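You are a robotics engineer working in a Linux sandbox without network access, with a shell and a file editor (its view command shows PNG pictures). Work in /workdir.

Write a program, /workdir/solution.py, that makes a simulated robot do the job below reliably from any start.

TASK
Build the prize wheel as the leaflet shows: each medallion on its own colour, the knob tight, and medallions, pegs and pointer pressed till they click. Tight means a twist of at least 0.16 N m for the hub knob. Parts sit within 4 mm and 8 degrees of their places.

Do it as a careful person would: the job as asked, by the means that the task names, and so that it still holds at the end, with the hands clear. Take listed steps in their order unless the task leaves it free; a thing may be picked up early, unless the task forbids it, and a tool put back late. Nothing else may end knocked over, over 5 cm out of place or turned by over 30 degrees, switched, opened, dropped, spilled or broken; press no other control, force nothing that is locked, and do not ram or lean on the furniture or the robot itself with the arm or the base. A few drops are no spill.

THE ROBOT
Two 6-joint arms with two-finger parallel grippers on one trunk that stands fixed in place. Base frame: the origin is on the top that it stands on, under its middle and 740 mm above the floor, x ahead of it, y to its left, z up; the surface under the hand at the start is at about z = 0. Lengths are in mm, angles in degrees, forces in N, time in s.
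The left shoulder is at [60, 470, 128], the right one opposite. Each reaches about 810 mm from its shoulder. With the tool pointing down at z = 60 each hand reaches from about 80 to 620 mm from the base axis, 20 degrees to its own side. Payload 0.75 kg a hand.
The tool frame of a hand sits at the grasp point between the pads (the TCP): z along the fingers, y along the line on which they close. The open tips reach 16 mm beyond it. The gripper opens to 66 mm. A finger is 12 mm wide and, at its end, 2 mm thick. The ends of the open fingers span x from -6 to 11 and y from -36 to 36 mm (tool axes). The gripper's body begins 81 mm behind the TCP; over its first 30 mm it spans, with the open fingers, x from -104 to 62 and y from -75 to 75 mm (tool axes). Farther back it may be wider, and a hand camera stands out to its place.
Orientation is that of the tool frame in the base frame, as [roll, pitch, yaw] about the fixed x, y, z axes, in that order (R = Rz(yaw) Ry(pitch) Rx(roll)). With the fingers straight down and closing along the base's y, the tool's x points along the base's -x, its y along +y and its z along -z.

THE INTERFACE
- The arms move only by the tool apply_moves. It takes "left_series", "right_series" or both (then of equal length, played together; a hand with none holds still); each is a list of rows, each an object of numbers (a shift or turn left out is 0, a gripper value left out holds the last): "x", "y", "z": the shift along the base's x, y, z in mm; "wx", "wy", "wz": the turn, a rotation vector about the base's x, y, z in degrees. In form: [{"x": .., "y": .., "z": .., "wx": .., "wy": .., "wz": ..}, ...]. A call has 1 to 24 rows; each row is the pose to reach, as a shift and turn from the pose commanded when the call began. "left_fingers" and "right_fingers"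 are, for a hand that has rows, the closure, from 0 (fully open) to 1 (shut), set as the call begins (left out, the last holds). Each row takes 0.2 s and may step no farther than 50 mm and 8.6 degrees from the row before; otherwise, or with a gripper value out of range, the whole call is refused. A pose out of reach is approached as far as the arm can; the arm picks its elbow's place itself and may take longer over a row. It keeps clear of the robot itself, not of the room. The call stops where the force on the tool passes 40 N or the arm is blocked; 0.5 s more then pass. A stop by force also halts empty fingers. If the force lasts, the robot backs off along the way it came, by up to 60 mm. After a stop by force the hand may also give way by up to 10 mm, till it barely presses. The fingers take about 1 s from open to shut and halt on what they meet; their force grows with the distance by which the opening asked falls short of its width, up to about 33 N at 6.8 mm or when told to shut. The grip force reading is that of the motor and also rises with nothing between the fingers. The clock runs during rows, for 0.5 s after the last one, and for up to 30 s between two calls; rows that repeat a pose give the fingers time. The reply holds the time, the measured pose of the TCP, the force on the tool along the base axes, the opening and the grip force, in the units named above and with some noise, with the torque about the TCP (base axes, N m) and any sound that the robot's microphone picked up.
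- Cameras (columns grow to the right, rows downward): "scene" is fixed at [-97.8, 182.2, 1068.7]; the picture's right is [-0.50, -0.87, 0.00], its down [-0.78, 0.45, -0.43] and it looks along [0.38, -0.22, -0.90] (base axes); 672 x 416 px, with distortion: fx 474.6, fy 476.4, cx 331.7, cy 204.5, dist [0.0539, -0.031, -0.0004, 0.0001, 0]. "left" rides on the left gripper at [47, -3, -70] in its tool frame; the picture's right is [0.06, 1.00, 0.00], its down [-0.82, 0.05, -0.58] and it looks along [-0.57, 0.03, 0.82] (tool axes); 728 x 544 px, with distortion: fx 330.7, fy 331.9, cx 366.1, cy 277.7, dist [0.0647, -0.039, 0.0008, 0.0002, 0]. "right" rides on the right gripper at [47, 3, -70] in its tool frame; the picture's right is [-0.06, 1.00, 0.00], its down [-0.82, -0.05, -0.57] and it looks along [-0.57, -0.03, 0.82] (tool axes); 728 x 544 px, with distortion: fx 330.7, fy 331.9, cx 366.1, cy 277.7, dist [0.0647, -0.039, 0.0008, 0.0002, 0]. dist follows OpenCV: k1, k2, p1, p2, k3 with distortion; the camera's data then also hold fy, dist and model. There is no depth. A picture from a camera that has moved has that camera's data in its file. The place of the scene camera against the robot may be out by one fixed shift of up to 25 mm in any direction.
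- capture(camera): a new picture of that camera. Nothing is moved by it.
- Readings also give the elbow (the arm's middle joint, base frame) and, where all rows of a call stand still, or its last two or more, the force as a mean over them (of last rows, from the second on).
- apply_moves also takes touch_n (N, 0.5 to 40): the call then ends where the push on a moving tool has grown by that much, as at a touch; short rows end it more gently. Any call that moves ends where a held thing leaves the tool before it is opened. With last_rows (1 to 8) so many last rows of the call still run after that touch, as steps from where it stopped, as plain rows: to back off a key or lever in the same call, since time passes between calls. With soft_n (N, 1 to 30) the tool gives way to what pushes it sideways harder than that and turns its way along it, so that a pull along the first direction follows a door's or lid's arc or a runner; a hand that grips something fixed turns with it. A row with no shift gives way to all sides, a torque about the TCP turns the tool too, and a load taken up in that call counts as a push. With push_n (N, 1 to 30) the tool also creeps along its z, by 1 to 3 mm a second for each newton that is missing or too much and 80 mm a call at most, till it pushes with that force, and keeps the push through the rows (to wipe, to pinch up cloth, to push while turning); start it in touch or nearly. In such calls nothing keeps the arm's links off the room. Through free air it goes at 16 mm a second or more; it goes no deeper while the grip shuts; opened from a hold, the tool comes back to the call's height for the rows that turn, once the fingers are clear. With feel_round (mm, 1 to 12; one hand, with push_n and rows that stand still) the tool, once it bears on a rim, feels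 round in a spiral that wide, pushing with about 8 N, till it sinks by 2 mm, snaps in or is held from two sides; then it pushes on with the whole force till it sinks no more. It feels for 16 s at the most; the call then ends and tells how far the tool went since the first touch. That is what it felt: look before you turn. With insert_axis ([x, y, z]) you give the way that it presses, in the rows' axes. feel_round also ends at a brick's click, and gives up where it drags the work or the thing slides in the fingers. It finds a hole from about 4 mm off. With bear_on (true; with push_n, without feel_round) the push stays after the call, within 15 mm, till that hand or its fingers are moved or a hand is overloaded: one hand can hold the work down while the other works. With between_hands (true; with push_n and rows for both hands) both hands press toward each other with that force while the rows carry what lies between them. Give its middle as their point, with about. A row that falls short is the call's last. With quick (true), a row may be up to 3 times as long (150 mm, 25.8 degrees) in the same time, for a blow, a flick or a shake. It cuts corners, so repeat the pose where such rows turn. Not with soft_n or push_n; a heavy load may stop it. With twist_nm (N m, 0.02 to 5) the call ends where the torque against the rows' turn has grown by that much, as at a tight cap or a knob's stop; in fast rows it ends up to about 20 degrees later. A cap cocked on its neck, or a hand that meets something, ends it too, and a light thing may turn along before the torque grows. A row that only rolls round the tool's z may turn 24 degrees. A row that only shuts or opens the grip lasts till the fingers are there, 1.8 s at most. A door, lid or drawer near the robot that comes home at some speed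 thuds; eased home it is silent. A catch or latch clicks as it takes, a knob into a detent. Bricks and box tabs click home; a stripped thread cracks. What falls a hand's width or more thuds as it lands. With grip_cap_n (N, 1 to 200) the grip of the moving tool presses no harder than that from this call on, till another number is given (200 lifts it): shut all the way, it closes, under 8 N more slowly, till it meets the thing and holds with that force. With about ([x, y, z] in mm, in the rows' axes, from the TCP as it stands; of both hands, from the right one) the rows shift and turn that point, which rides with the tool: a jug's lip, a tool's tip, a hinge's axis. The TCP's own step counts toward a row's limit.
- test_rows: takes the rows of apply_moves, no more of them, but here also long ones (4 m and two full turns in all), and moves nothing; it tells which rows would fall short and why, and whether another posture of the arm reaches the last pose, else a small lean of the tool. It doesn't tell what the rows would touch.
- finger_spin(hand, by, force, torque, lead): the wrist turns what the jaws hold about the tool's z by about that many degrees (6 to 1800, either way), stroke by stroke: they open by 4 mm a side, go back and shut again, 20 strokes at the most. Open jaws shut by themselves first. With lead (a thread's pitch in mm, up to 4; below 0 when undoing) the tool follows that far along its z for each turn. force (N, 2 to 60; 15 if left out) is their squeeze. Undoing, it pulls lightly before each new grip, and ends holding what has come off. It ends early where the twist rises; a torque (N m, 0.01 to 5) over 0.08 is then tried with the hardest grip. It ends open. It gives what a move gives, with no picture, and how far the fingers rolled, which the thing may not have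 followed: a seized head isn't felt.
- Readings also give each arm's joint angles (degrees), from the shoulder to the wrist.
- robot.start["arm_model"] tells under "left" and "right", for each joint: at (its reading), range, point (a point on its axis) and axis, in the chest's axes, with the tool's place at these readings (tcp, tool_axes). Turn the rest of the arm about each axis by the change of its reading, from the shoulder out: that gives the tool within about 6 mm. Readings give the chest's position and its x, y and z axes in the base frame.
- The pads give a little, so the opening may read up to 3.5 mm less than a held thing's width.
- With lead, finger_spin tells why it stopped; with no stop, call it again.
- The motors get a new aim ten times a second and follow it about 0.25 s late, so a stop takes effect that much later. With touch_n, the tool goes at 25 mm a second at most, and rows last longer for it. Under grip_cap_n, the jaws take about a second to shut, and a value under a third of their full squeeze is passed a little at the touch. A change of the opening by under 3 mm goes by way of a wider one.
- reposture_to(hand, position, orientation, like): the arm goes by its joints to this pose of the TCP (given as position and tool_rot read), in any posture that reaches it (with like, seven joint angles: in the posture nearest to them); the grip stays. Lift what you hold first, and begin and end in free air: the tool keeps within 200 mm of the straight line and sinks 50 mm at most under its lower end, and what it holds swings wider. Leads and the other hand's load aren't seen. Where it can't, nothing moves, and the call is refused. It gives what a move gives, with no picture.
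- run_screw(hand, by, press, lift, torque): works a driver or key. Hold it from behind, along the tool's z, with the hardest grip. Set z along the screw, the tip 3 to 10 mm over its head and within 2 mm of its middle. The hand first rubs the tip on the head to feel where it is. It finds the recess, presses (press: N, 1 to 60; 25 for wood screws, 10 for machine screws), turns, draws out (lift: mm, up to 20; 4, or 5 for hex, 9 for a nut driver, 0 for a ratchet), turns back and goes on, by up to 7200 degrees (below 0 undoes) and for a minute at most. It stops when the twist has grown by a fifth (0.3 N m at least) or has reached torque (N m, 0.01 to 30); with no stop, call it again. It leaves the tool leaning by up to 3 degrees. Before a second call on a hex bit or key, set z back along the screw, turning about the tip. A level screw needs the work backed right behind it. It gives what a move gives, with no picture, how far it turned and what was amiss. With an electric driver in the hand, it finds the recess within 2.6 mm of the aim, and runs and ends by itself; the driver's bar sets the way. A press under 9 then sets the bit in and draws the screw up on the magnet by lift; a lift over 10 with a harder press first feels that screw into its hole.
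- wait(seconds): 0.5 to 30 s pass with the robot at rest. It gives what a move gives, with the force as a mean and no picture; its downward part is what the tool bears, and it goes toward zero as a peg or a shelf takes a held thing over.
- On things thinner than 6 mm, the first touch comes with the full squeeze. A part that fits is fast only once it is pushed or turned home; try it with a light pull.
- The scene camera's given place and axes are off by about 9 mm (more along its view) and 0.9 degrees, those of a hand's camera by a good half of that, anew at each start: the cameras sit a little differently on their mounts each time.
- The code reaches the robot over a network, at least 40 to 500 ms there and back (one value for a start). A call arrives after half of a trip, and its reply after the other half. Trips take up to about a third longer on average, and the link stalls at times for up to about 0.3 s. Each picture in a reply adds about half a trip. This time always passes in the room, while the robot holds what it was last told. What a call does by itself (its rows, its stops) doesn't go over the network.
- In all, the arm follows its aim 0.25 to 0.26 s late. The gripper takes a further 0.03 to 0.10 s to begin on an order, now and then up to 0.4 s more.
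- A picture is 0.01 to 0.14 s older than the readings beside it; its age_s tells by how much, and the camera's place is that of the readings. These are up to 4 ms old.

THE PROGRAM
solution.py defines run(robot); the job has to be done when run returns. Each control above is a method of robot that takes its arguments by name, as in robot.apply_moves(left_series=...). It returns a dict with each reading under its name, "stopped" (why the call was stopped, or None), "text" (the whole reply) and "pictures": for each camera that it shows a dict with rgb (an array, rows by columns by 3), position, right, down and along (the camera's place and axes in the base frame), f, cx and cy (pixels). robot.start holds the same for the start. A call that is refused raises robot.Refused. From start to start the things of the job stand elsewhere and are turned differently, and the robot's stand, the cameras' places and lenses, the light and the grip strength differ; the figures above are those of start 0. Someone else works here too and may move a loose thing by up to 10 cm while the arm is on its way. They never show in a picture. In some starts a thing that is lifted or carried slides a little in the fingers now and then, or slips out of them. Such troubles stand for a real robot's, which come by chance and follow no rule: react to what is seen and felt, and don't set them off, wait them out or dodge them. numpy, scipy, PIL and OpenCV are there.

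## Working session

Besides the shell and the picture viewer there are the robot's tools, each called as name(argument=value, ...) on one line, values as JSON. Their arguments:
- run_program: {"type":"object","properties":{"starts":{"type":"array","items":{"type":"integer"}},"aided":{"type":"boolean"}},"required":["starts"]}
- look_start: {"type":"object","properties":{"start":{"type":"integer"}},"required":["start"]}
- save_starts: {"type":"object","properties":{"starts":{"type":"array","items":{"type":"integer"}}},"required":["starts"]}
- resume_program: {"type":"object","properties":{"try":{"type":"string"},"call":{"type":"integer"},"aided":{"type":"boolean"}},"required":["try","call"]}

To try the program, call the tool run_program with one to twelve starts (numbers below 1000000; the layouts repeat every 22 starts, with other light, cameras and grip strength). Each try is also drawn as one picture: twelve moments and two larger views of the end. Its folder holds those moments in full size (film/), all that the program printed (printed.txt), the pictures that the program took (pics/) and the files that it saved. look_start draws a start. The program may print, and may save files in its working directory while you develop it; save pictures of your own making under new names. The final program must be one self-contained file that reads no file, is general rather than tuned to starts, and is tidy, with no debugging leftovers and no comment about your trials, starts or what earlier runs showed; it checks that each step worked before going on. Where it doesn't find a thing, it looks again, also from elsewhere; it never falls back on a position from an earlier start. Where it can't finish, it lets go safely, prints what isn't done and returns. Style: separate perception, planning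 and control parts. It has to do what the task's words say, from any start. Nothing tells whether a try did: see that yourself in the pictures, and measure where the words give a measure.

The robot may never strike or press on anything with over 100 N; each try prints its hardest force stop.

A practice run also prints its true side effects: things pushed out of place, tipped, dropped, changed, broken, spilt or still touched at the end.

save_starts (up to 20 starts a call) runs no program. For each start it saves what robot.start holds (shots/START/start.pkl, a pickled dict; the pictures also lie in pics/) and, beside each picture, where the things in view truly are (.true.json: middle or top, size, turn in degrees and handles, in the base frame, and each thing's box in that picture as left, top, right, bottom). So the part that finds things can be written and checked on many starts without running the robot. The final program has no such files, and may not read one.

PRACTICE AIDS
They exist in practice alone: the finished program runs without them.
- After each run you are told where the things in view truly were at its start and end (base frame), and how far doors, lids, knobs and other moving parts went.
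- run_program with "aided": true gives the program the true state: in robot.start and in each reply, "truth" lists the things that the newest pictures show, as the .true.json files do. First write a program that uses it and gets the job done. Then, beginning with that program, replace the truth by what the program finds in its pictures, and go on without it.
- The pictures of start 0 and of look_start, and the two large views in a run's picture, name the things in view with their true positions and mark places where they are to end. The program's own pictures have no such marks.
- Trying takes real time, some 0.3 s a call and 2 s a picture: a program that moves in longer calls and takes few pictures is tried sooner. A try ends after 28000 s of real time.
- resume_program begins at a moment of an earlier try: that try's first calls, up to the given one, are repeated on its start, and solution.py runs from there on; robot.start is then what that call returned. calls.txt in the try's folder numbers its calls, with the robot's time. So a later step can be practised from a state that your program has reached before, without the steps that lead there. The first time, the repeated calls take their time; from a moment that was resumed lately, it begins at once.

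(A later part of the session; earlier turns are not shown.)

```bash
cd /workdir && cat src/i_*.py
```

```text
# =============================================================================================
# Control, second part: the job.
# =============================================================================================

class Job:
    PATIENCE = 12  # setbacks that are borne for one part
    TIGHT = .28  # N m beyond the wrist's own friction; .16 are asked
    THREAD = 1.25  # mm that the knob sinks in one turn

    def __init__(self, robot):
        self.robot, self.seeds = robot, itertools.count()
        self.arms = [Arm(robot, "left"), Arm(robot, "right")]
        self.bench = self.scene = self.hold = None

    # ----- Getting about -----

    def travel(self, arm, joints, **options):
        """Takes an arm to a posture, with the other one out of its way."""
        for other in self.arms:
            if other is not arm and joints is not arm.rest:
                self.park(other)
        if self.hold and self.hold.arm is arm:
            arm.travel(joints, self.bench.space([self.hold.part]), self.hold.load)
            self.check_hold()
        else:
            arm.travel(joints, self.bench.space(), **options)

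    def park(self, *arms):
        for arm in arms:
            if not arm.parked:
                self.travel(arm, arm.rest)

    def reach(self, arm, tool, **options):
        self.travel(arm, arm.posture(tool), **options)
        arm.settle(tool)

    def check_hold(self):
        if not self.hold.firm:
            raise Setback(f"the {self.hold.part.shape.name} is not in the hand")

    # ----- Looking -----

    def look(self, arm):
        view = arm.look()
        if self.hold and self.hold.arm is arm:
            self.check_hold()
            self.hold.sight(arm.mask(view) if self.hold.part.shape is WHEEL else view)
        return arm.mask(view)

    def overview(self):
        view = View(self.robot.capture(camera="scene")["pictures"]["scene"])
        view.rig = self.scene = self.scene or SceneRig(view)
        view.pose = self.scene.camera(None)
        trace("look", None, view)  # DEV
        return view

    def visit(self, arm, postures):
        """Pictures from each of the postures."""
        for joints in tour(arm.joints, postures):
            self.reach(arm, arm.linkage.tool(joints), opening=WIDE_OPEN)
            yield arm.look()

    def sweep(self, area, on_top):
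        """Each arm with its pictures of its share of an area; of the base too if `on_top`."""
        space, cells = self.bench.space(), self.bench.floor(area.cells(25).reshape(-1, 3))
        cells = cells[(space.distance(cells + 75 * UP) > 15) & ((cells[:, 2] < 5) | on_top)] + 10 * UP
        nearer = np.argmin(length(cells[:, None] - self.bench.shoulders), 1)
        for index, arm in sorted(enumerate(self.arms), key=lambda pair: pair[1].parked):
            if np.mean(nearer == index) > .12:
                for view in self.visit(arm, cover(arm.rig, cells[nearer == index], space, next(self.seeds))):
                    yield arm, view

    def orient(self):
        """Calibrates the cameras and arms on the large things, and finds the small parts."""
        def learn(arm, view):
            if arm not in seated and calibration.sight_fingers(view, arm.opening):
                seated.append(arm)
            views.append(arm.mask(view))
            for mark in sorted(marks, key=lambda mark: length(mark.frame[:3, 3] - view.eye)):
                if length(mark.frame[:3, 3] - view.eye) < 520:
                    calibration.sight(view, mark)
            for thing, mark in zip(bench.large, marks):
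                bench.move(thing, mark.frame)

        calibration, seated, views, self.scene = Calibration(), [], [], None
        for arm in self.arms:
            arm.follow(joint_line(arm.linkage, arm.joints, arm.rest))
            arm.rig = calibration.add(HandRig(arm.linkage, arm.rig.given))
        before = self.overview()
        marks = calibration.begin(before)
        bench = self.bench = Bench([Thing(mark.shape, mark.guess) for mark in marks],
                                   np.array([arm.linkage.shoulder for arm in self.arms]))
        for arm, beside in zip(self.arms, (bench.wheel, bench.tray)):
            for distances, count in (((340, 400), 1), ((200, 300), 3)):
                postures = [joints for thing in (beside, bench.base) for joints in vantages(
                    arm.rig, [thing.frame[:3, 3]], bench.space(), distances, count, next(self.seeds))]
                for view in self.visit(arm, postures):
                    learn(arm, view)
        for arm, view in self.sweep(bench.scatter, False):
            learn(arm, view)
        for view in [before, *views]:
            view.pose = view.rig.camera(view.joints)
        if bench.review(before) | self.review():
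            raise Setback("something was moved during the calibration")
        bench.take_stock(views, bench.scatter)

    def review(self):
        """Checks from above that the large things lie where they did. Tells if one was moved."""
        self.park(*self.arms)
        return self.bench.review(self.overview(), self.hold and self.hold.part)

    def survey(self, area):
        self.bench.take_stock([arm.mask(view) for arm, view in self.sweep(area, True)], area)

    def find(self, seats):
        """The part to fit next, looked for ever more widely if none is known."""
        def rank(part):
            way = min(length(seat.frame[:3, 3] - part.middle) for seat in seats if seat.kind is part.shape)
            return part.score < .55, part.frame[2, 2] < .9, way

        for area in (self.bench.scatter, Area(np.array([280, 0, 0]), 360, 620), None):
            parts = [part for part in self.bench.parts if any(seat.kind is part.shape for seat in seats)]
            if parts:
                return min(parts, key=rank)
            if area:
                self.survey(area)
        raise Setback(f"no {seats[0].kind.name} is to be seen")

    def miss(self, part, spot):
        """Looks for a part that is not where it should be."""
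        if part is self.bench.wheel:
            part.frame = level(self.bench.floor(spot[None])[0], heading(part.frame[:, 0]))
        else:
            self.bench.candidates.remove(part)
        if part.score > .5:
            self.review()
            if part is not self.bench.wheel:
                self.survey(Area(spot, 135, 135))

    # ----- Handling -----

    def pick(self, part, grasp):
        arm, kind = grasp.arm, part.shape
        self.reach(arm, lifted(arm.linkage, grasp.tool, HOVER), opening=grasp.opening)
        floor = np.r_[part.middle[:2], carry(part.frame, kind.corners)[:, 2].min()]
        estimate, planned = examined(self.look(arm), part, floor), replace(part)
        if not estimate:
            self.miss(part, part.middle)
            raise Setback(f"the {kind.name} is not where it was seen")
        for attempt in range(3):
            part.frame = estimate.frame
            goal = brought(grasp.tool, planned.frame, part.frame, kind)
            if length(part.middle - planned.middle) > 7 or length(gap(goal, grasp.tool)[3:]) > 14:
                raise Setback(f"the {kind.name} lies otherwise than it seemed to")
            standoff = max(5.5 - lowest(grasp.tool, grasp.opening) + floor[2], 0)
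            poised = shifted(goal, UP * standoff)
            if attempt and length((arm.tip - carry(poised, GRIP)) * [1, 1, .5]) < 1.5:
                break
            if not attempt:
                arm.glide(shifted(poised, 2 * UP), 9)
            arm.settle(poised, 1)
            estimate = estimate.loosened(arm.tool, WOBBLE).refined(self.look(arm), kind)
            trace("closer", part, estimate)  # DEV
            if estimate.share < .15:
                raise Setback(f"the {kind.name} is not between the fingers")
        if arm.tip[2] > carry(goal, GRIP)[2] + 1:
            arm.sink(arm.tip[2] - carry(goal, GRIP)[2], 1.5, 3)
        arm.grip()
        self.hold = Hold(part, grasp, inverse(arm.tool) @ estimate.frame)
        self.check_hold()
        arm.rise(HOVER)
        self.check_hold()

    def set_down(self, leg):
        """Sets the held part on a free spot."""
        hold, arm = self.hold, self.hold.arm
        self.reach(arm, shifted(leg.give.tool, UP * HOVER))
        self.look(arm)
        goal = hold.bringing(leg.give.tool, leg.stop.frame)
        arm.glide(arm.over(goal, STANDOFF + 2), 9)
        arm.settle(arm.over(goal, STANDOFF), 2)
        arm.sink(arm.tip[2] - carry(goal, GRIP)[2] + 2.5, 1, STANDOFF - 3)
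        self.let_go(leg.give.opening)

    def let_go(self, opening):
        hold, arm = self.hold, self.hold.arm
        self.check_hold()
        hold.part.frame, self.hold = arm.tool @ hold.frame, None
        arm.release(opening)
        arm.rise(HOVER)

    def sight_seat(self, arm, seat, tolerance=15):
        """Looks at a seat, notes where its holder lies, and returns the seat's estimate."""
        expected = seat.expected()
        target = seat.sighted(self.look(arm), expected)
        if not target.share:
            self.review()
            raise Setback(f"the seat of the {seat.kind.name} is not to be seen")
        self.bench.move(seat.holder, target.frame @ inverse(seat.place))
        if length(gap(target.frame, expected.frame)[:3]) > tolerance:
            raise Setback(f"the seat of the {seat.kind.name} has moved")
        return target

    def line_up(self, leg, target, bias):
        """Poises the held part over its seat. Returns the seat's estimate and the tool's pose
        with the part home."""
        seat, hold, arm = leg.stop.seat, self.hold, self.hold.arm
        for attempt in range(4):
            home = hold.bringing(leg.give.tool, shifted(target.frame, bias))
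            poised = arm.over(shifted(home, UP * seat.entry), seat.lead + STANDOFF)
            way = carry(poised, hold.frame[:3, 3]) - carry(arm.tool, hold.frame[:3, 3])
            trace("line_up", hold, target, way)  # DEV
            if attempt == 3 or length(way * [1, 1, .2]) < 1 and length(gap(poised, arm.tool)[3:]) < 3:
                return target, home
            if length(way) > 6 or length(gap(poised, arm.tool)[3:]) > 3:
                arm.glide(shifted(poised, 3 * UP), 10)
            arm.settle(poised, .75, hold.frame[:3, 3])
            target = seat.sighted(self.look(arm), target)

    def insert(self, leg, target):
        """Puts the held part in its seat."""
        seat, part, arm = leg.stop.seat, self.hold.part, self.hold.arm
        finish = self.press if seat.clicks else self.screw if seat.kind is KNOB else self.slide
        for attempt, aside in enumerate((0, 0, 1.3, -1.3)):
            target, home = self.line_up(leg, target, unit(arm.tool[:3, 0] * [1, 1, 0]) * aside)
            height = carry(home, GRIP)[2]
            if finish(arm, seat, home, arm.tip[2] - height - seat.entry, attempt):
                self.let_go(leg.give.opening)
                if finish == self.slide:
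                    self.confirm(arm, part, target)
                return self.bench.fill(seat, part)
            arm.relax()
            arm.rise(height + seat.entry + seat.lead + STANDOFF + 10 - arm.tip[2])
            arm.settle(arm.tool)
            target = seat.sighted(self.look(arm), target.loosened(seat.holder.frame, 1.5, 1.5, .1, .1, .1, 2))
        raise Setback(f"the {seat.kind.name} does not go in")

    def press(self, arm, seat, home, air, attempt):
        """Presses a part into its seat. Tells if it clicked, or at least stands upright in there."""
        clicks = arm.clicks
        left = arm.sink(air + seat.entry + 6, 6 + attempt, air - 2)
        if arm.clicks > clicks or left > 6 + seat.entry / 3:
            return arm.clicks > clicks
        arm.relax()
        self.look(arm)
        return (arm.tool @ self.hold.frame)[2, 2] > .99

    @staticmethod
    def slide(arm, seat, home, air, attempt):
        """Starts a part gently on its pin and, if it goes on, lowers it all the way."""
        if arm.sink(air + 8, 3 + attempt, air - seat.lead - 2) > 3:
            return False
        arm.glide(shifted(home, 4 * UP), 5)
        arm.sink(max(arm.tip[2] - carry(home, GRIP)[2], 0) + 1.5, 2.5)
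        return True

    def screw(self, arm, seat, home, air, attempt):
        """Starts the knob on its thread. Tells if it then holds against a light pull."""
        return (arm.sink(air + 5, 2.5, air - 2) > 1
                and self.stroke(arm, carry(arm.tool, self.hold.frame[:3, 3]))
                and arm.sink(-9, 2.5) > 3)

    def stroke(self, arm, axis):
        """Turns the knob clockwise about its axis. Tells if it ran freely all the way."""
        tool, turns = arm.tool, np.linspace(0, STROKE / 2 - arm.joints[5], 47)[1:]
        path = [shifted(turned(tool, -UP * turn, axis), -UP * self.THREAD * turn / 360) for turn in turns]
        return arm.follow(map(arm.posture, path), twist_nm=.2)

    def confirm(self, arm, part, target):
        """Makes sure with a picture that a part lies on its seat."""
        turn = heading(part.frame[:, 0]) - heading(target.frame[:, 0])
        guess = target.at(level((0, 0, 0), turn)).loosened(target.frame, 2, 2, 2, 1, 1, 3)
        seen = guess.refined(self.look(arm), part.shape, 10)
        trace("confirm", part, seen, guess)  # DEV
        if seen.share < .25 or length(gap(seen.frame, guess.frame)[:3]) > 4.5:
            self.miss(part, part.middle)
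            raise Setback(f"the {part.shape.name} does not lie on its seat")
        if part is self.bench.wheel:
            part.frame = level([*seen.frame[:2, 3], 34], heading(seen.frame[:, 0]))

    # ----- Work on the fitted parts -----

    def tighten(self, seat):
        """Turns the knob, stroke by stroke, till it withstands a fresh grip too."""
        def grasp():
            return shifted(tool, (knob.frame[:3, 3] - carry(tool, GRIP)) * [1, 1, 0])

        arm, tool = wrench(self.arms, seat)
        opening, free, idle = 2 * KNOB.radius + 22, True, []
        self.reach(arm, shifted(tool, 25 * UP), opening=opening)
        knob = self.sight_seat(arm, seat).at(pose(3 * UP)).loosened(seat.frame, 0, 0, 3, 0, 0, 0)
        arm.glide(shifted(grasp(), 3 * UP), 9)
        for _ in range(14):
            for _ in range(3):
                arm.settle(grasp(), 1)
                seen = knob.loosened(knob.frame, 2, 2, 1, .3, .3, .1).refined(self.look(arm), KNOB)
                trace("knob", round(seen.share, 2), seen.frame[:3, 3], arm.tip)  # DEV
                knob = seen if seen.share > .3 else knob
                if length(gap(grasp(), arm.tool)[:2]) < 1.5:
                    break
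            arm.grip()
            if not arm.holds(KNOB):
                arm.release(opening)
                if seen.share < .3:
                    return self.undo(seat)
                raise Setback("the knob slid out of the fingers")
            if not free and self.withstands(arm, np.median(idle)):
                arm.play([arm.command] * 4, opening=opening)
                arm.rise(HOVER)
                return True
            free = self.stroke(arm, knob.frame[:3, 3])
            knob = replace(knob, frame=shifted(knob.frame, (arm.tip - knob.frame[:3, 3]) * [1, 1, 0]))
            arm.release(opening)
            arm.spin(arm.posture(grasp())[5] - arm.joints[5] - 2)
            idle.append(abs(arm.torque))
        raise Setback("the knob does not get tight")

    def withstands(self, arm, idle):
        """Twists the knob on a little at a time. Tells if the twist rose to that of a tight knob."""
        for _ in range(10):
            arm.spin(3)
            if arm.torque - idle > self.TIGHT:
                print(f"the knob is twisted tight with {arm.torque - idle:.2f} N m")
                return True
        return False

    @property
    def unclicked(self):
        """How many of the fitted parts, by the sounds so far, have still to click home."""
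        return (sum(seat.filled and seat.clicks for seat in self.bench.seats)
                - sum(arm.clicks for arm in self.arms))

    def push_home(self, seat, force):
        """Presses on a fitted part with the shut fingers."""
        arm, tool = thumb(self.bench.space(), self.arms, seat)
        before = seat.frame
        self.reach(arm, shifted(tool, UP * HOVER), opening=FORK)
        tool = shifted(tool, gap(self.sight_seat(arm, seat).frame, before)[:3])
        arm.glide(arm.over(tool, STANDOFF + 6), 9, opening=0)
        arm.settle(arm.over(tool, STANDOFF + 3), 1)
        air = arm.tip[2] - carry(tool, GRIP)[2]
        arm.sink(air + 7, force, air - 3)
        arm.relax()
        arm.rise(HOVER)

    def secure(self, seat):
        """Presses the part in a seat, and then its neighbours, till no click is missing."""
        fitted = sorted((other for other in self.bench.seats if other.filled and other.clicks),
                        key=lambda other: length(gap(other.frame, seat.frame)[:3]))
        for other, force in [(seat, 10)] + [(other, 15) for other in fitted[:3]]:
            if self.unclicked > 0:
                self.push_home(other, force)
        return self.unclicked <= 0 or self.undo(seat)

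    def undo(self, seat):
        """Counts a part that cannot be made fast as loose again, to be fitted anew."""
        print(f"the {seat.kind.name} has to be fitted anew")
        self.recover()
        self.bench.empty(seat)
        return True

    def turn_wheel(self, aim, tolerance):
        """Turns the wheel to a heading by a medallion, with the open fingers as a fork."""
        def remaining():
            return wrap(aim - heading(wheel.frame[:, 0]))

        wheel, turn = self.bench.wheel, wrap(aim - heading(self.bench.wheel.frame[:, 0]))
        if abs(turn) > tolerance:
            free = [arm for arm in self.arms if not self.hold or arm is not self.hold.arm]
            arm, seat, place = fork(self.bench, free, turn)
            self.reach(arm, shifted(wheel.frame @ place, UP * HOVER), opening=FORK)
            self.sight_seat(arm, seat)
            turn += wrap(remaining() - turn)
            arm.glide(shifted(wheel.frame @ place, 2 * UP), 9)
            arm.settle(wheel.frame @ place, 2)
            angles = np.linspace(0, turn + 2.5 * np.sign(turn), int(abs(turn) / 6) + 4)
            path = [arm.posture(wheel.frame @ level((0, 0, 0), angle) @ place) for angle in angles]
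            wheel.frame = wheel.frame @ level((0, 0, 0), turn)
            arm.follow(path, opening=31)
            arm.release(FORK)
            arm.rise(HOVER)
            self.sight_seat(arm, seat)
            self.secure(seat)
        return abs(remaining()) <= tolerance

    # ----- The sequence -----

    def carry_on(self, part, seats, setbacks):
        """Brings a part one leg nearer to a seat, or into it."""
        leg, turn = Planner(self.bench, self.arms, part, seats, self.hold, setbacks).next_leg()
        trace("leg", part, leg, turn)  # DEV
        if turn:
            return self.turn_wheel(heading(self.bench.wheel.frame[:, 0]) + turn, min(abs(turn) / 2, 12))
        arm, seat, target = leg.give.arm, leg.stop.seat, None
        if seat and part.shape is WHEEL:  # once in the hand, the wheel hides the axle
            target = seat.expected()
            if not self.hold:
                self.reach(arm, lookout(leg.give.tool, seat))
                target = self.sight_seat(arm, seat)
        if not self.hold:
            self.pick(part, leg.take)
        if seat:
            self.reach(arm, lookout(leg.give.tool, seat))
            if target:
                self.look(arm)
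            self.insert(leg, target or self.sight_seat(arm, seat))
        else:
            self.set_down(leg)

    def recover(self):
        """Brings the hands clear after a setback, and looks for a part that has got away."""
        lost = self.hold if self.hold and not self.hold.firm else None
        if lost:
            self.hold, spot = None, lost.arm.tip
            lost.arm.release(max(lost.grasp.opening, lost.arm.opening + 8))
        for arm in self.arms:
            height = 100 + (self.hold.part.shape.pinch if self.hold else 0)
            if arm.tip[2] < height:
                arm.relax()
                arm.rise(height - arm.tip[2])
        if lost:
            self.miss(lost.part, spot)

    def persist(self, action):
        """Repeats an action, which is told the number of setbacks so far, till it says it is done."""
        setbacks = troubled = 0
        for _ in range(2 * self.PATIENCE):
            try:
                if troubled:
                    self.recover()
                troubled = False
                if action(setbacks):
                    return
            except (Setback, self.robot.Refused) as setback:
                print("setback:", setback)
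                trace("setback", setback)  # DEV
                setbacks, troubled = setbacks + 1, True
                if setbacks == self.PATIENCE:
                    break
        raise Setback("too many setbacks")

    def fit_one(self, seats):
        """Fills one of the seats."""
        def advance(setbacks):
            nonlocal part
            if part not in self.bench.candidates or setbacks % 4 == 3 and not self.hold:
                part = self.find(seats)
            self.carry_on(part, [seat for seat in seats if seat.kind is part.shape], setbacks)
            return any(seat.filled for seat in seats)

        part = None
        self.persist(advance)
        seat = next(seat for seat in seats if seat.filled)
        if seat.kind is KNOB:
            self.persist(lambda setbacks: self.tighten(seat))
        elif seat.clicks:
            self.persist(lambda setbacks: self.secure(seat))

    def build(self):
        if not self.bench:  # DEV
            self.persist(lambda setbacks: self.orient() or True)
        for step in self.bench.steps:
            while empty := [seat for seat in step if not seat.filled]:
                trace("checkpoint", self, empty)  # DEV
                self.fit_one(empty)
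            if step[0].kind is KNOB:  # the wheel may have turned along
                self.persist(lambda setbacks: self.review() or True)
            if step[0].kind is PEG:
                self.persist(lambda setbacks: self.turn_wheel(heading(self.bench.base.frame[:, 0]), 3))
        self.park(*self.arms)
```

```bash
cd /workdir && cat dev/build.sh dev/hook.py dev/x5.py dev/x8.py dev/ls.sh dev/lc.sh dev/lg.sh dev/env.py dev/ed.py; ls runs | tail -30; ls dev
```

```text
#!/bin/sh
cd /workdir; cat src/*.py dev/hook.py "$@" > solution.py; python3 -c "import solution"

# ---------------- DEV ----------------
import pickle, time, os, traceback, resource
np.set_printoptions(suppress=True,precision=2,linewidth=220)
VIEWS=[]; FITS=[]; T0=time.time(); LOGF=None
def log(*a):
    global LOGF
    LOGF=LOGF or open('log.txt','w'); print(*a,file=LOGF,flush=True)
def r1(x): return str(np.round(np.asarray(x,float),1).tolist()).replace(',','')
STD=('clock','left_','right_','chest','left joints','right joints')
class Halt(BaseException): pass
class Spy:
    def __init__(s,robot): s.r=robot; s.start=robot.start; s.Refused=robot.Refused; s.n=0; s.truth=robot.start.get('truth'); s.t=0; s.all=list(s.truth or []); s.start0={k:v for k,v in robot.start.items() if k!='pictures'}; s.clock=0
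    def __getattr__(s,k):
        def f(**a):
            if os.path.exists('/workdir/HALT'): raise Halt()
            t=time.time(); s.n+=1; r=getattr(s.r,k)(**a); s.t+=time.time()-t
            if r.get('truth'): s.truth=r['truth']
            if k=='capture': s.pic=r['pictures'][a['camera']]; log(f'#{s.n} capture',a['camera']); return r
            side=a.get('hand') or ('left' if 'left_series' in a else 'right'); s.clock=r.get('clock',s.clock)
            o={x[-7:]:(np.round(y,2).tolist() if not isinstance(y,str) else y) for x,y in a.items() if 'series' not in x}
            ex=[l for l in r['text'].split('\n') if l and not l.startswith(STD+('stops so',))]; ex=[l[:170] for l in ex]
            if side+'_position' in r: log(f'#{s.n}',side[0],len(a.get(side+'_series',[])),o or '','t',r['clock'],r1(r[side+'_position']),'f',r1(r[side+'_wrist_force']),'tq',r[side+'_torque'][2],'op',r[side+'_opening'],ex or '')
            else: log(f'#{s.n}',k,r['text'])
            return r
        return f
def true_of(kind,frame):
    c=carry(frame,UP*kind.height/2+[20*(kind is POINTER),0,0]); L=[t for t in SPY.truth or [] if t['name'].endswith(kind.name)]
    if not L: return ''
    t=min(L,key=lambda t:length(t['centre']-c)); return 'ERR %s tilt %d/%d'%(r1(c-t['centre']),np.degrees(np.arccos(np.clip(frame[2,2],-1,1))),t['tilt'])
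def keep(tag,kind,est): FITS.append((SPY.n,tag,kind.name,est.frame,est.share))
def trace(tag,*a):
    if tag=='sight': sh,g,f,d=a; log('   sight',type(sh).__name__,'doubt %.1f m %.0f sh %.2f'%(d,f.matched,f.share),r1(gap(f.frame,g)))
    elif tag=='fingers': log('   fingers %.2f'%a[1].share)
    elif tag=='follow': arm,q=a; log('      miss',r1(gap(arm.tool,arm.linkage.tool(q))[:3]),'q',q.round(0))
    elif tag=='play': pass
    elif tag=='look':
        arm,v=a; v.n=SPY.n; VIEWS.append(dict(n=SPY.n,pic={k:x for k,x in SPY.pic.items() if k!='rgb'},side=arm and arm.side,joints=v.joints,opening=arm and arm.opening,pose=v.pose,mount=arm and arm.rig.mount,truth=SPY.truth))
    elif tag=='guide': k,v,g,p=a; keep(tag,k,g); log('   guide',k.name,'%.2f'%g.share,r1(gap(g.frame,p.frame)[:3]))
    elif tag=='examined': p,v,sc,e=a; keep(tag,p.shape,e); log('  EXAM %.2f %.2f'%(sc,e.share),r1(gap(e.frame,p.frame)),true_of(p.shape,e.frame))
    elif tag=='closer': p,e=a; keep(tag,p.shape,e); log('  CLOSER %.2f'%e.share,r1(gap(e.frame,p.frame)),true_of(p.shape,e.frame))
    elif tag=='confirm': p,e,g=a; keep(tag,p.shape,e); log('  CONFIRM %.2f'%e.share,r1(gap(e.frame,g.frame)),true_of(p.shape,e.frame))
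    elif tag=='hold':
        h,v,s1,s2=a; k=h.part.shape; keep('seated',k,s1); keep('slipped',k,s2); I=inverse(h.arm.tool); FITS.append((SPY.n,'guess',k.name,h.arm.tool@h.guess,0))
        log('  HOLD %.2f'%s1.share,r1(gap(I@s1.frame,h.guess)[:5]),'%.2f'%s2.share,r1(gap(I@s2.frame,h.guess)[:5]),true_of(k,s1.frame))
    elif tag=='line_up': h,t,w=a; log('  LINE way',r1(w),'target',r1(t.frame[:3,3]),'sh %.2f'%t.share)
    elif tag=='leg':
        p,l,t=a; log('LEG #%d'%SPY.n,p.shape.name,r1(p.middle),'up %.1f cost %.1f'%(p.frame[2,2],l.cost),l.take.key,'op',l.take.opening,l.give.opening,'seat' if l.stop.seat else 'stage %.1f'%l.stop.frame[2,2],r1(l.stop.frame[:3,3]),'turn %.0f'%t)
    elif tag=='checkpoint':
        checkpoint(a[0],a[1][0].kind.name)
        if a[1][0].kind is BEARING:
            for p in a[0].bench.candidates: log('  PART',p.shape.name,'%.2f'%p.score,r1(p.middle),'up %.1f'%p.frame[2,2],'' if p in a[0].bench.parts else 'spare')
        if UNTIL and UNTIL(a[0]): raise Halt()
    elif tag=='setback':
        log('SETBACK #%d'%SPY.n,a[0]); SB.append(SPY.n); print('   at',SPY.n)
        if len(SB)>=MAXSB: raise Halt()
    elif tag=='sink': log('      sink left %.1f push %.1f'%a)
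    elif tag=='settle': log('      settle',r1(a[0]))
    else: log('  ',tag,*a)
RESUME=None; UNTIL=None; SB=[]; MAXSB=12
class _P(pickle.Pickler):
    def persistent_id(s,o):
        if isinstance(o,Spy): return 'SPY'
        return s.names.get(id(o))
class _U(pickle.Unpickler):
    def persistent_load(s,n): return eval(n,globals())
def checkpoint(job,name=''):
    G=globals(); me=Job.__module__
    with open(f'ck{SPY.n}.pkl','wb') as f:
        p=_P(f); p.names={id(v):k for k,v in G.items() if k not in('job','SPY') and ((isinstance(v,type) or callable(v)) and getattr(v,'__module__',0)==me or type(v).__module__==me)}
        for i,m in enumerate(MEDALLIONS): p.names[id(m)]=f'MEDALLIONS[{i}]'
        p.dump((job,SPY.all,SPY.start0))
    log('CHECKPOINT',SPY.n,name,'real %.0f cpu %.0f'%(time.time()-T0,time.process_time()))
def main(job): job.build()
def run(robot):
    global SPY,job
    SPY=Spy(robot); job=None
    try:
        if RESUME:
            job,SPY.all,SPY.start0=_U(open('/workdir/runs/%s/ck%d.pkl'%RESUME[:2],'rb')).load(); SPY.n=RESUME[-1]
            for a in job.arms:
                if not hasattr(a,'clicks'): a.clicks=(a.side=='left')*sum(s.filled and s.clicks for s in job.bench.seats)
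        else: job=Job(SPY)
        main(job); print('DONE')
    except Halt: print('HALTED')
    except Exception: log(traceback.format_exc()); print(traceback.format_exc()[-700:])
    finally:
        print('calls',SPY.n,'real %.0f robot %.0f cpu %.0f mem %d'%(time.time()-T0,SPY.t,time.process_time(),resource.getrusage(0).ru_maxrss/1000))
        checkpoint(job,'end')
        pickle.dump(dict(views=VIEWS,fits=FITS,start=SPY.start0,rigs={a.side:(a.rig.given,a.rig.values) for a in job.arms},marks={}),open('log.pkl','wb'))
MAXSB=8
RESUME=('039_start1',449); MAXSB=6
#!/bin/sh
# summary log: ls.sh run [from] [to]
f=$(ls -d /workdir/runs/$1* | head -1)/log.txt
awk -v a=${2:-0} -v b=${3:-99999} '/^#[0-9]/{n=substr($1,2)+0} n>=a&&n<=b' $f | grep -E "^LEG|^SETB|heard|out of reach|passed its limit" | sed -E "s/^(#[0-9]+) .*heard: ([^']*)'.*/ \1 \2/; s/^(#[0-9]+) .*out of reach.*/ \1 OOR/; s/^(#[0-9]+) .*limit at ([0-9]+).*/ \1 STOP\2/; s/ medallion//; s/\.[0-9]([] ])/\1/g; s/ turn 0//; s/'(l|r)[a-z]*',/\1/; s/^LEG //; s/ op [0-9]+ [0-9]+//; s/; the commanded.*//" | tr '\n' '~' | sed 's/~ #/ #/g' | tr '~' '\n' | cut -c1-200
#!/bin/sh
# compact log: lc.sh run from to [exclude]
/workdir/dev/lg.sh $1 $2 $3 "PART|${4:-xxxx}" | sed -E -e 's/ t [0-9.]+ / /; s/ q \[[^]]*\]//; s/ tq [-0-9.]+//; s/^#[0-9]+ [lr] [0-9]+ .* settle /s/; s/ op [0-9.]+ +(sink|miss)/ \1/; s/sink left/L/; s/push/P/; s/\{.fingers.: /F/; s/^(#[0-9]+ [lr] [0-9]+) .*miss.*/\1 go/' | tr '\n' '~' | sed -E 's/~s\[/ s[/g; s/~ (guide|LINE|sight)/ \1/g' | tr '~' '\n' | cut -c1-330
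#!/bin/sh
# lg.sh run from to [grep -v patterns]
f=$(ls -d /workdir/runs/$1* | head -1)/log.txt
awk -v a=$2 -v b=$3 '/^#[0-9]/{n=substr($1,2)+0} n>=a&&n<=b' $f | grep -v -E "capture|${4:-xxxx}" | sed -e 's/  */ /g; s/\[ /[/g; s/\.0\]/]/g; s/\.0 / /g; s/\. / /g' | sed "s/\['stops so far[^']*'\]//" | tr '\n' '~' | sed 's/~ \(settle\|miss\|sink\)/ \1/g' | tr '~' '\n' | cut -c1-260
import os
os.environ['OMP_NUM_THREADS']=os.environ['OPENBLAS_NUM_THREADS']='1'
import glob,pickle,time,json,sys
for _f in sorted(glob.glob('/workdir/src/*.py')): exec(compile(open(_f).read(),_f,'exec'))
np.set_printoptions(suppress=True,precision=2,linewidth=200)
def dots(im,px,sc,col=(0,255,255),rad=1):
    for u in px:
        if abs(u).max()<2000: cv2.circle(im,tuple(np.round(((u+.5)*sc-.5)*8).astype(int).tolist()),int(8*rad),col,-1,cv2.LINE_AA,3)
    return im
def draw(v,Ps,sc=1,im=None,col=(0,255,255),rad=1):
    if im is None: im=cv2.resize(v.rgb[:,:,::-1],None,fx=sc,fy=sc,interpolation=cv2.INTER_CUBIC if sc>1 else cv2.INTER_AREA)
    return dots(im,v.project(Ps),sc,col,rad)
def sheet(ims,cols,name='out/a.png'):
    ims=list(ims)
    while len(ims)%cols: ims.append(ims[0]*0)
    cv2.imwrite(name,np.vstack([np.hstack(ims[i:i+cols]) for i in range(0,len(ims),cols)]))
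def trace(*a): pass
class Rec:
    def __init__(s,d):
        s.d=d; s.D=D=pickle.load(open(d+'/log.pkl','rb')); st=D['start']; s.marks=D['marks']; s.rigs={}
        for k,(g,v) in D['rigs'].items(): s.rigs[k]=HandRig(Linkage(st['arm_model'][k],st['chest position']),g); s.rigs[k].values[:len(v)]=v
        s.meta=D['views']; F=sorted([f for f in glob.glob(d+'/pics/*.png')],key=lambda f:int(os.path.basename(f).split('_')[0]))
        for m,f in zip(s.meta,F[-len(s.meta):] if len(F)>=len(s.meta) else F[3:]): m['file']=f
    def view(s,m,final=True):
        if not isinstance(m,dict): m=[x for x in s.meta if x['n']==m][0]
        v=View(dict(m['pic'],rgb=cv2.imread(m['file'])[:,:,::-1].copy())); v.m=m; raw=v.pose; v.pose=m['pose']; v.n=m['n']
        if m['side']:
            v.rig=s.rigs[m['side']]; v.joints=m["joints"] if int(s.d[5:8])>32 else v.rig.linkage.sharpen(m["joints"],raw@inverse(v.rig.given))
            if final: v.pose=v.rig.camera(v.joints)
            for o in Fingers(m['opening']).sides: v.hide(carry(v.pose@inverse(v.rig.mount),o),3)
        return v
    def truth(s):
        T=[]
        for m in s.meta:
            for t in m['truth'] or []:
                if not any(t['name']==u['name'] and length(np.subtract(t['centre'],u['centre']))<4 for u in T): T.append(t)
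        return T
def kind_of(t):
    n=t['name']
    for k in KINDS:
        if n.endswith(k.name): return k
def frame_of(t,flip=False):
    k=kind_of(t); c=np.array(t['centre'],float)
    if k is POINTER: return level(c+polar(20,t['yaw'])-UP*9.5,t['yaw']+180)
    A=np.eye(3)
    if t['tilt']>45: A=rot([0,0,t['yaw']+90+180*flip])@rot([0,t['tilt'],0])
    return pose(c,A)@pose(-UP*k.height/2)
def crop(v,c,half,sc,*sets):
    u=v.project(np.array([c]))[0].round().astype(int); M=np.float32([[sc,0,(half-u[0]+.5)*sc-.5],[0,sc,(half-u[1]+.5)*sc-.5]])
    im=cv2.warpAffine(v.rgb[:,:,::-1],M,(int(2*half*sc),)*2,flags=cv2.INTER_CUBIC); im=np.uint8(255*(im/255.)**.75)
    for P,col in zip(sets,((255,255,0),(255,0,255),(0,255,0))): dots(im,v.project(P)-u+half,sc,col,.8)
    return im[::-1,::-1].copy()
def label(im,s,y=12): cv2.putText(im,s,(3,y),0,.4,(0,255,255),1); return im
_R={}
def rec(n):
    if n not in _R: _R[n]=Rec(glob.glob('runs/%s*'%n)[0] if '_' not in n else 'runs/'+n)
    return _R[n]
SURV='005_start5 005_start21 006_start1 006_start2 006_start6 006_start9 006_start10 006_start12 006_start17 006_start19'.split()
import glob
def sub(old,new,count=1):
    hits=[(f,open(f).read()) for f in sorted(glob.glob('/workdir/src/*.py'))+['/workdir/dev/hook.py']]
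    hits=[(f,s) for f,s in hits if old in s]
    n=sum(s.count(old) for f,s in hits)
    assert n==count, (n,old[:80])
    for f,s in hits: open(f,'w').write(s.replace(old,new))
def block(first,until,new):
    """replace from `first` up to (not including) `until`"""
    hits=[(f,open(f).read()) for f in sorted(glob.glob('/workdir/src/*.py'))+['/workdir/dev/hook.py']]
    hits=[(f,s) for f,s in hits if first in s]; assert len(hits)==1 and hits[0][1].count(first)==1,(len(hits),first)
    f,s=hits[0]; a=s.index(first); b=s.index(until,a+len(first)) if until else len(s)
    open(f,'w').write(s[:a]+new+s[b:])
023_start0
024_start0
025_start0
026_start0
027_start0
028_start0
029_start0
029_start21
030_start0
030_start21
030_start9
031_start0
031_start21
031_start9
032_start0
032_start2
032_start21
033_start2
034_start0
035_start0
035_start1
035_start10
035_start2
035_start21
035_start6
036_start0
037_start0
038_start0
039_start1
040_start1
an1.py
an10.py
an11.py
an12.py
an13.py
an14.py
an15.py
an16.py
an17.py
an18.py
an19.py
an2.py
an20.py
an21.py
an22.py
an23.py
an24.py
an25.py
an26.py
an3.py
an4.py
an5.py
an6.py
an7.py
an8.py
an9.py
b1.py
b2.py
b3.py
build.sh
col1.py
col2.py
col3.py
det1.py
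det2.py
ed.py
env.py
hook.py
lab.py
lc.sh
lg.sh
lib0.py
ls.sh
mo.py
mont.py
mont2.py
mv.py
pl1.py
plot.py
pv.py
src_v1
src_v2
t1.py
t2.py
t3.py
tr.py
vis0.py
vis1.py
x1.py
x2.py
x3.py
x4.py
x5.py
x6.py
x7.py
x8.py
```

```bash
cd /workdir && dev/lg.sh 040_start1 620 670 | cut -c1-200 | grep -E "LEG|EXAM|SETB|CLOSER"; cat dev/pv.py dev/tr.py dev/pl1.py
```

```text
LEG #624 peg [178.9 -116.9 6] up 0 cost 2.5 ('right', 50, 0) op 19 34 seat [385.1 149.5 43] turn 0
 EXAM 0.10 0.17 [-5.4 1.7 -5.2 119 -15.3 -119.4] ERR [15 -4.1 9.7] tilt 0/90
SETBACK #649 the peg is not where it was seen
LEG #649 peg [178.1 -116.2 6] up 0 cost 1.3 ('right', 50, 0) op 34 34 seat [385.1 149.5 43] turn 0
 EXAM 0.66 0.60 [-24.5 0.4 -6.2 -126.7 0.1 127.1] ERR [-4.3 -0.8 8.8] tilt 0/90
SETBACK #652 the peg lies otherwise than it seemed to
LEG #654 peg [168.7 -115.8 14.8] up 1 cost 0.3 ('right', 20, 0) op 34 34 seat [228.5 100.9 43] turn 0
 EXAM 0.57 0.73 [25.5 -1.3 4.8 -122.4 3.6 127.7] ERR [6.3 -0.9 -0.8] tilt 87/90
SETBACK #658 the peg lies otherwise than it seemed to
LEG #660 peg [179.3 -115.9 5.2] up 0 cost 3.1 ('left', 50, 0) op 25 34 seat [228.5 100.9 43] turn 0
 EXAM 0.66 0.56 [-18.4 2.7 -6.1 123.2 -7 -128.3] ERR [2.8 0.8 7.6] tilt 0/90
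SETBACK #665 the peg lies otherwise than it seemed to
exec(open('dev/env.py').read())
# pv.py cols scale run:n ...
ims=[]
for sp in sys.argv[3:]:
    d,n=sp.split(':'); v=rec(d).view(int(n)); s=float(sys.argv[2])
    im=cv2.resize(v.rgb[::-1,::-1,::-1],(int(728*s),int(544*s)),interpolation=cv2.INTER_AREA); ims.append(label(np.uint8(255*(im/255.)**.8),sp))
sheet(ims,int(sys.argv[1]))
exec(open('dev/env.py').read())
R=rec(sys.argv[1]); n=int(sys.argv[2])
m=[m for m in R.meta if m['n']>=n][0]
print(m['n'])
for t in m['truth']:
    if len(sys.argv)<4 or any(a in t['name'] for a in sys.argv[3:]): print({k:v for k,v in t.items() if k not in('box',)})
exec(open('dev/env.py').read())
import types
def bench_of(d):
    r=rec(d); M=r.marks; arms=[types.SimpleNamespace(side=k,linkage=r.rigs[k].linkage) for k in ('left','right')]
    b=Bench([Thing(BASE,M['base']),Thing(PARTS_TRAY,M['tray']),Thing(WHEEL,M['wheel']),Thing(WHEEL_TRAY,shifted(M['wheel'],-4*UP)),Thing(LEAFLET,M['leaflet'])],np.array([a.linkage.shoulder for a in arms]))
    t=time.time(); b.take_stock([r.view(m) for m in r.meta if m['side']],b.scatter); print(d,'stock %.0fs'%(time.time()-t),len(b.parts),'min %.2f'%min(p.score for p in b.parts),'spare',[(p.shape.name[:3],round(p.score*100)) for p in b.candidates if p not in b.parts])
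    return b,arms
if __name__=='__main__':
  for d in SURV[int(sys.argv[1]):int(sys.argv[2])]:
    b,arms=bench_of(d); out=[]; t=time.time(); J=types.SimpleNamespace(bench=b)
    for st in b.steps:
        while seats:=[s for s in st if not s.filled]:
            try: p=Job.find(J,seats)
            except AttributeError: out.append('MISSING'); seats[0].filled=True; continue
            o=p.shape.name[:3]+('/' if p.frame[2,2]<.9 else '')
            for i in range(6):
                try: leg,turn=Planner(b,arms,p,[s for s in seats if s.kind is p.shape],None,0).next_leg()
                except Setback: o+=' FAIL%s'%p.middle.round(); b.fill([s for s in seats if s.kind is p.shape][0],p); break
                if turn: b.wheel.frame=b.wheel.frame@level((0,0,0),turn); o+=' T%d'%turn; continue
                o+=' %s%d(%.1f,%.1f)'%(leg.take.key[0][0],leg.take.key[1],leg.take.cost,leg.give.cost); p.frame=leg.stop.frame
                if leg.stop.seat: b.fill(leg.stop.seat,p); break
                o+='S' if p.frame[2,2]>.5 else 'L'
            out.append(o)
    print('  ',' | '.join(out),'%.0fs'%(time.time()-t))
```

```bash
cd /workdir && grep -n "capture" runs/040_start1/log.txt | tail -16 | tr '\n' ' '; python3 dev/tr.py 040_start1 652 peg | cut -c1-200 | grep -v "'tilt': 0"; python3 dev/pv.py 2 0.8 040_start1:627 040_start1:652 040_start1:658 040_start1:665
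```

```text
312:#591 capture left 340:#603 capture right 346:#606 capture right 356:#612 capture right 369:#617 capture right 394:#628 capture right 399:#631 capture scene 414:#634 capture right 419:#637 capture right 424:#640 capture right 429:#643 capture right 434:#646 capture right 439:#649 capture right 446:#652 capture right 458:#658 capture right 472:#665 capture left 652
{'name': 'brass peg', 'centre': [362.0, 73.0, 58.0], 'size': [12.0, 12.0, 30.0], 'yaw': 162.0, 'tilt': 2, 'foot_top_z': [43.0, 74.0]}
{'name': 'brass peg', 'centre': [285.0, 46.0, 58.0], 'size': [12.0, 12.0, 30.0], 'yaw': 29.0, 'tilt': 1, 'foot_top_z': [43.0, 73.0]}
{'name': 'brass peg', 'centre': [239.0, 180.0, 58.0], 'size': [12.0, 12.0, 30.0], 'yaw': 137.0, 'tilt': 4, 'foot_top_z': [43.0, 74.0]}
{'name': 'brass peg', 'centre': [255.0, -319.0, 10.0], 'size': [12.0, 12.0, 30.0], 'yaw': 104.0, 'tilt': 90, 'foot_top_z': [3.0, 17.0]}
{'name': 'brass peg', 'centre': [215.0, -307.0, 10.0], 'size': [12.0, 12.0, 30.0], 'yaw': -123.0, 'tilt': 90, 'foot_top_z': [2.0, 18.0]}
{'name': 'brass peg', 'centre': [173.0, -115.0, 6.0], 'size': [12.0, 12.0, 30.0], 'yaw': -95.0, 'tilt': 90, 'foot_top_z': [-1.0, 13.0]}Traceback (most recent call last):
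  File "/workdir/dev/pv.py", line 5, in <module>
    d,n=sp.split(':'); v=rec(d).view(int(n)); s=float(sys.argv[2])
                         ~~~~~~~~~~~^^^^^^^^
  File "<string>", line 25, in view
IndexError: list index out of range
```

```bash
cd /workdir && python3 dev/pv.py 2 0.8 040_start1:628 040_start1:652 040_start1:658 040_start1:665
```

```text
(no output)
```

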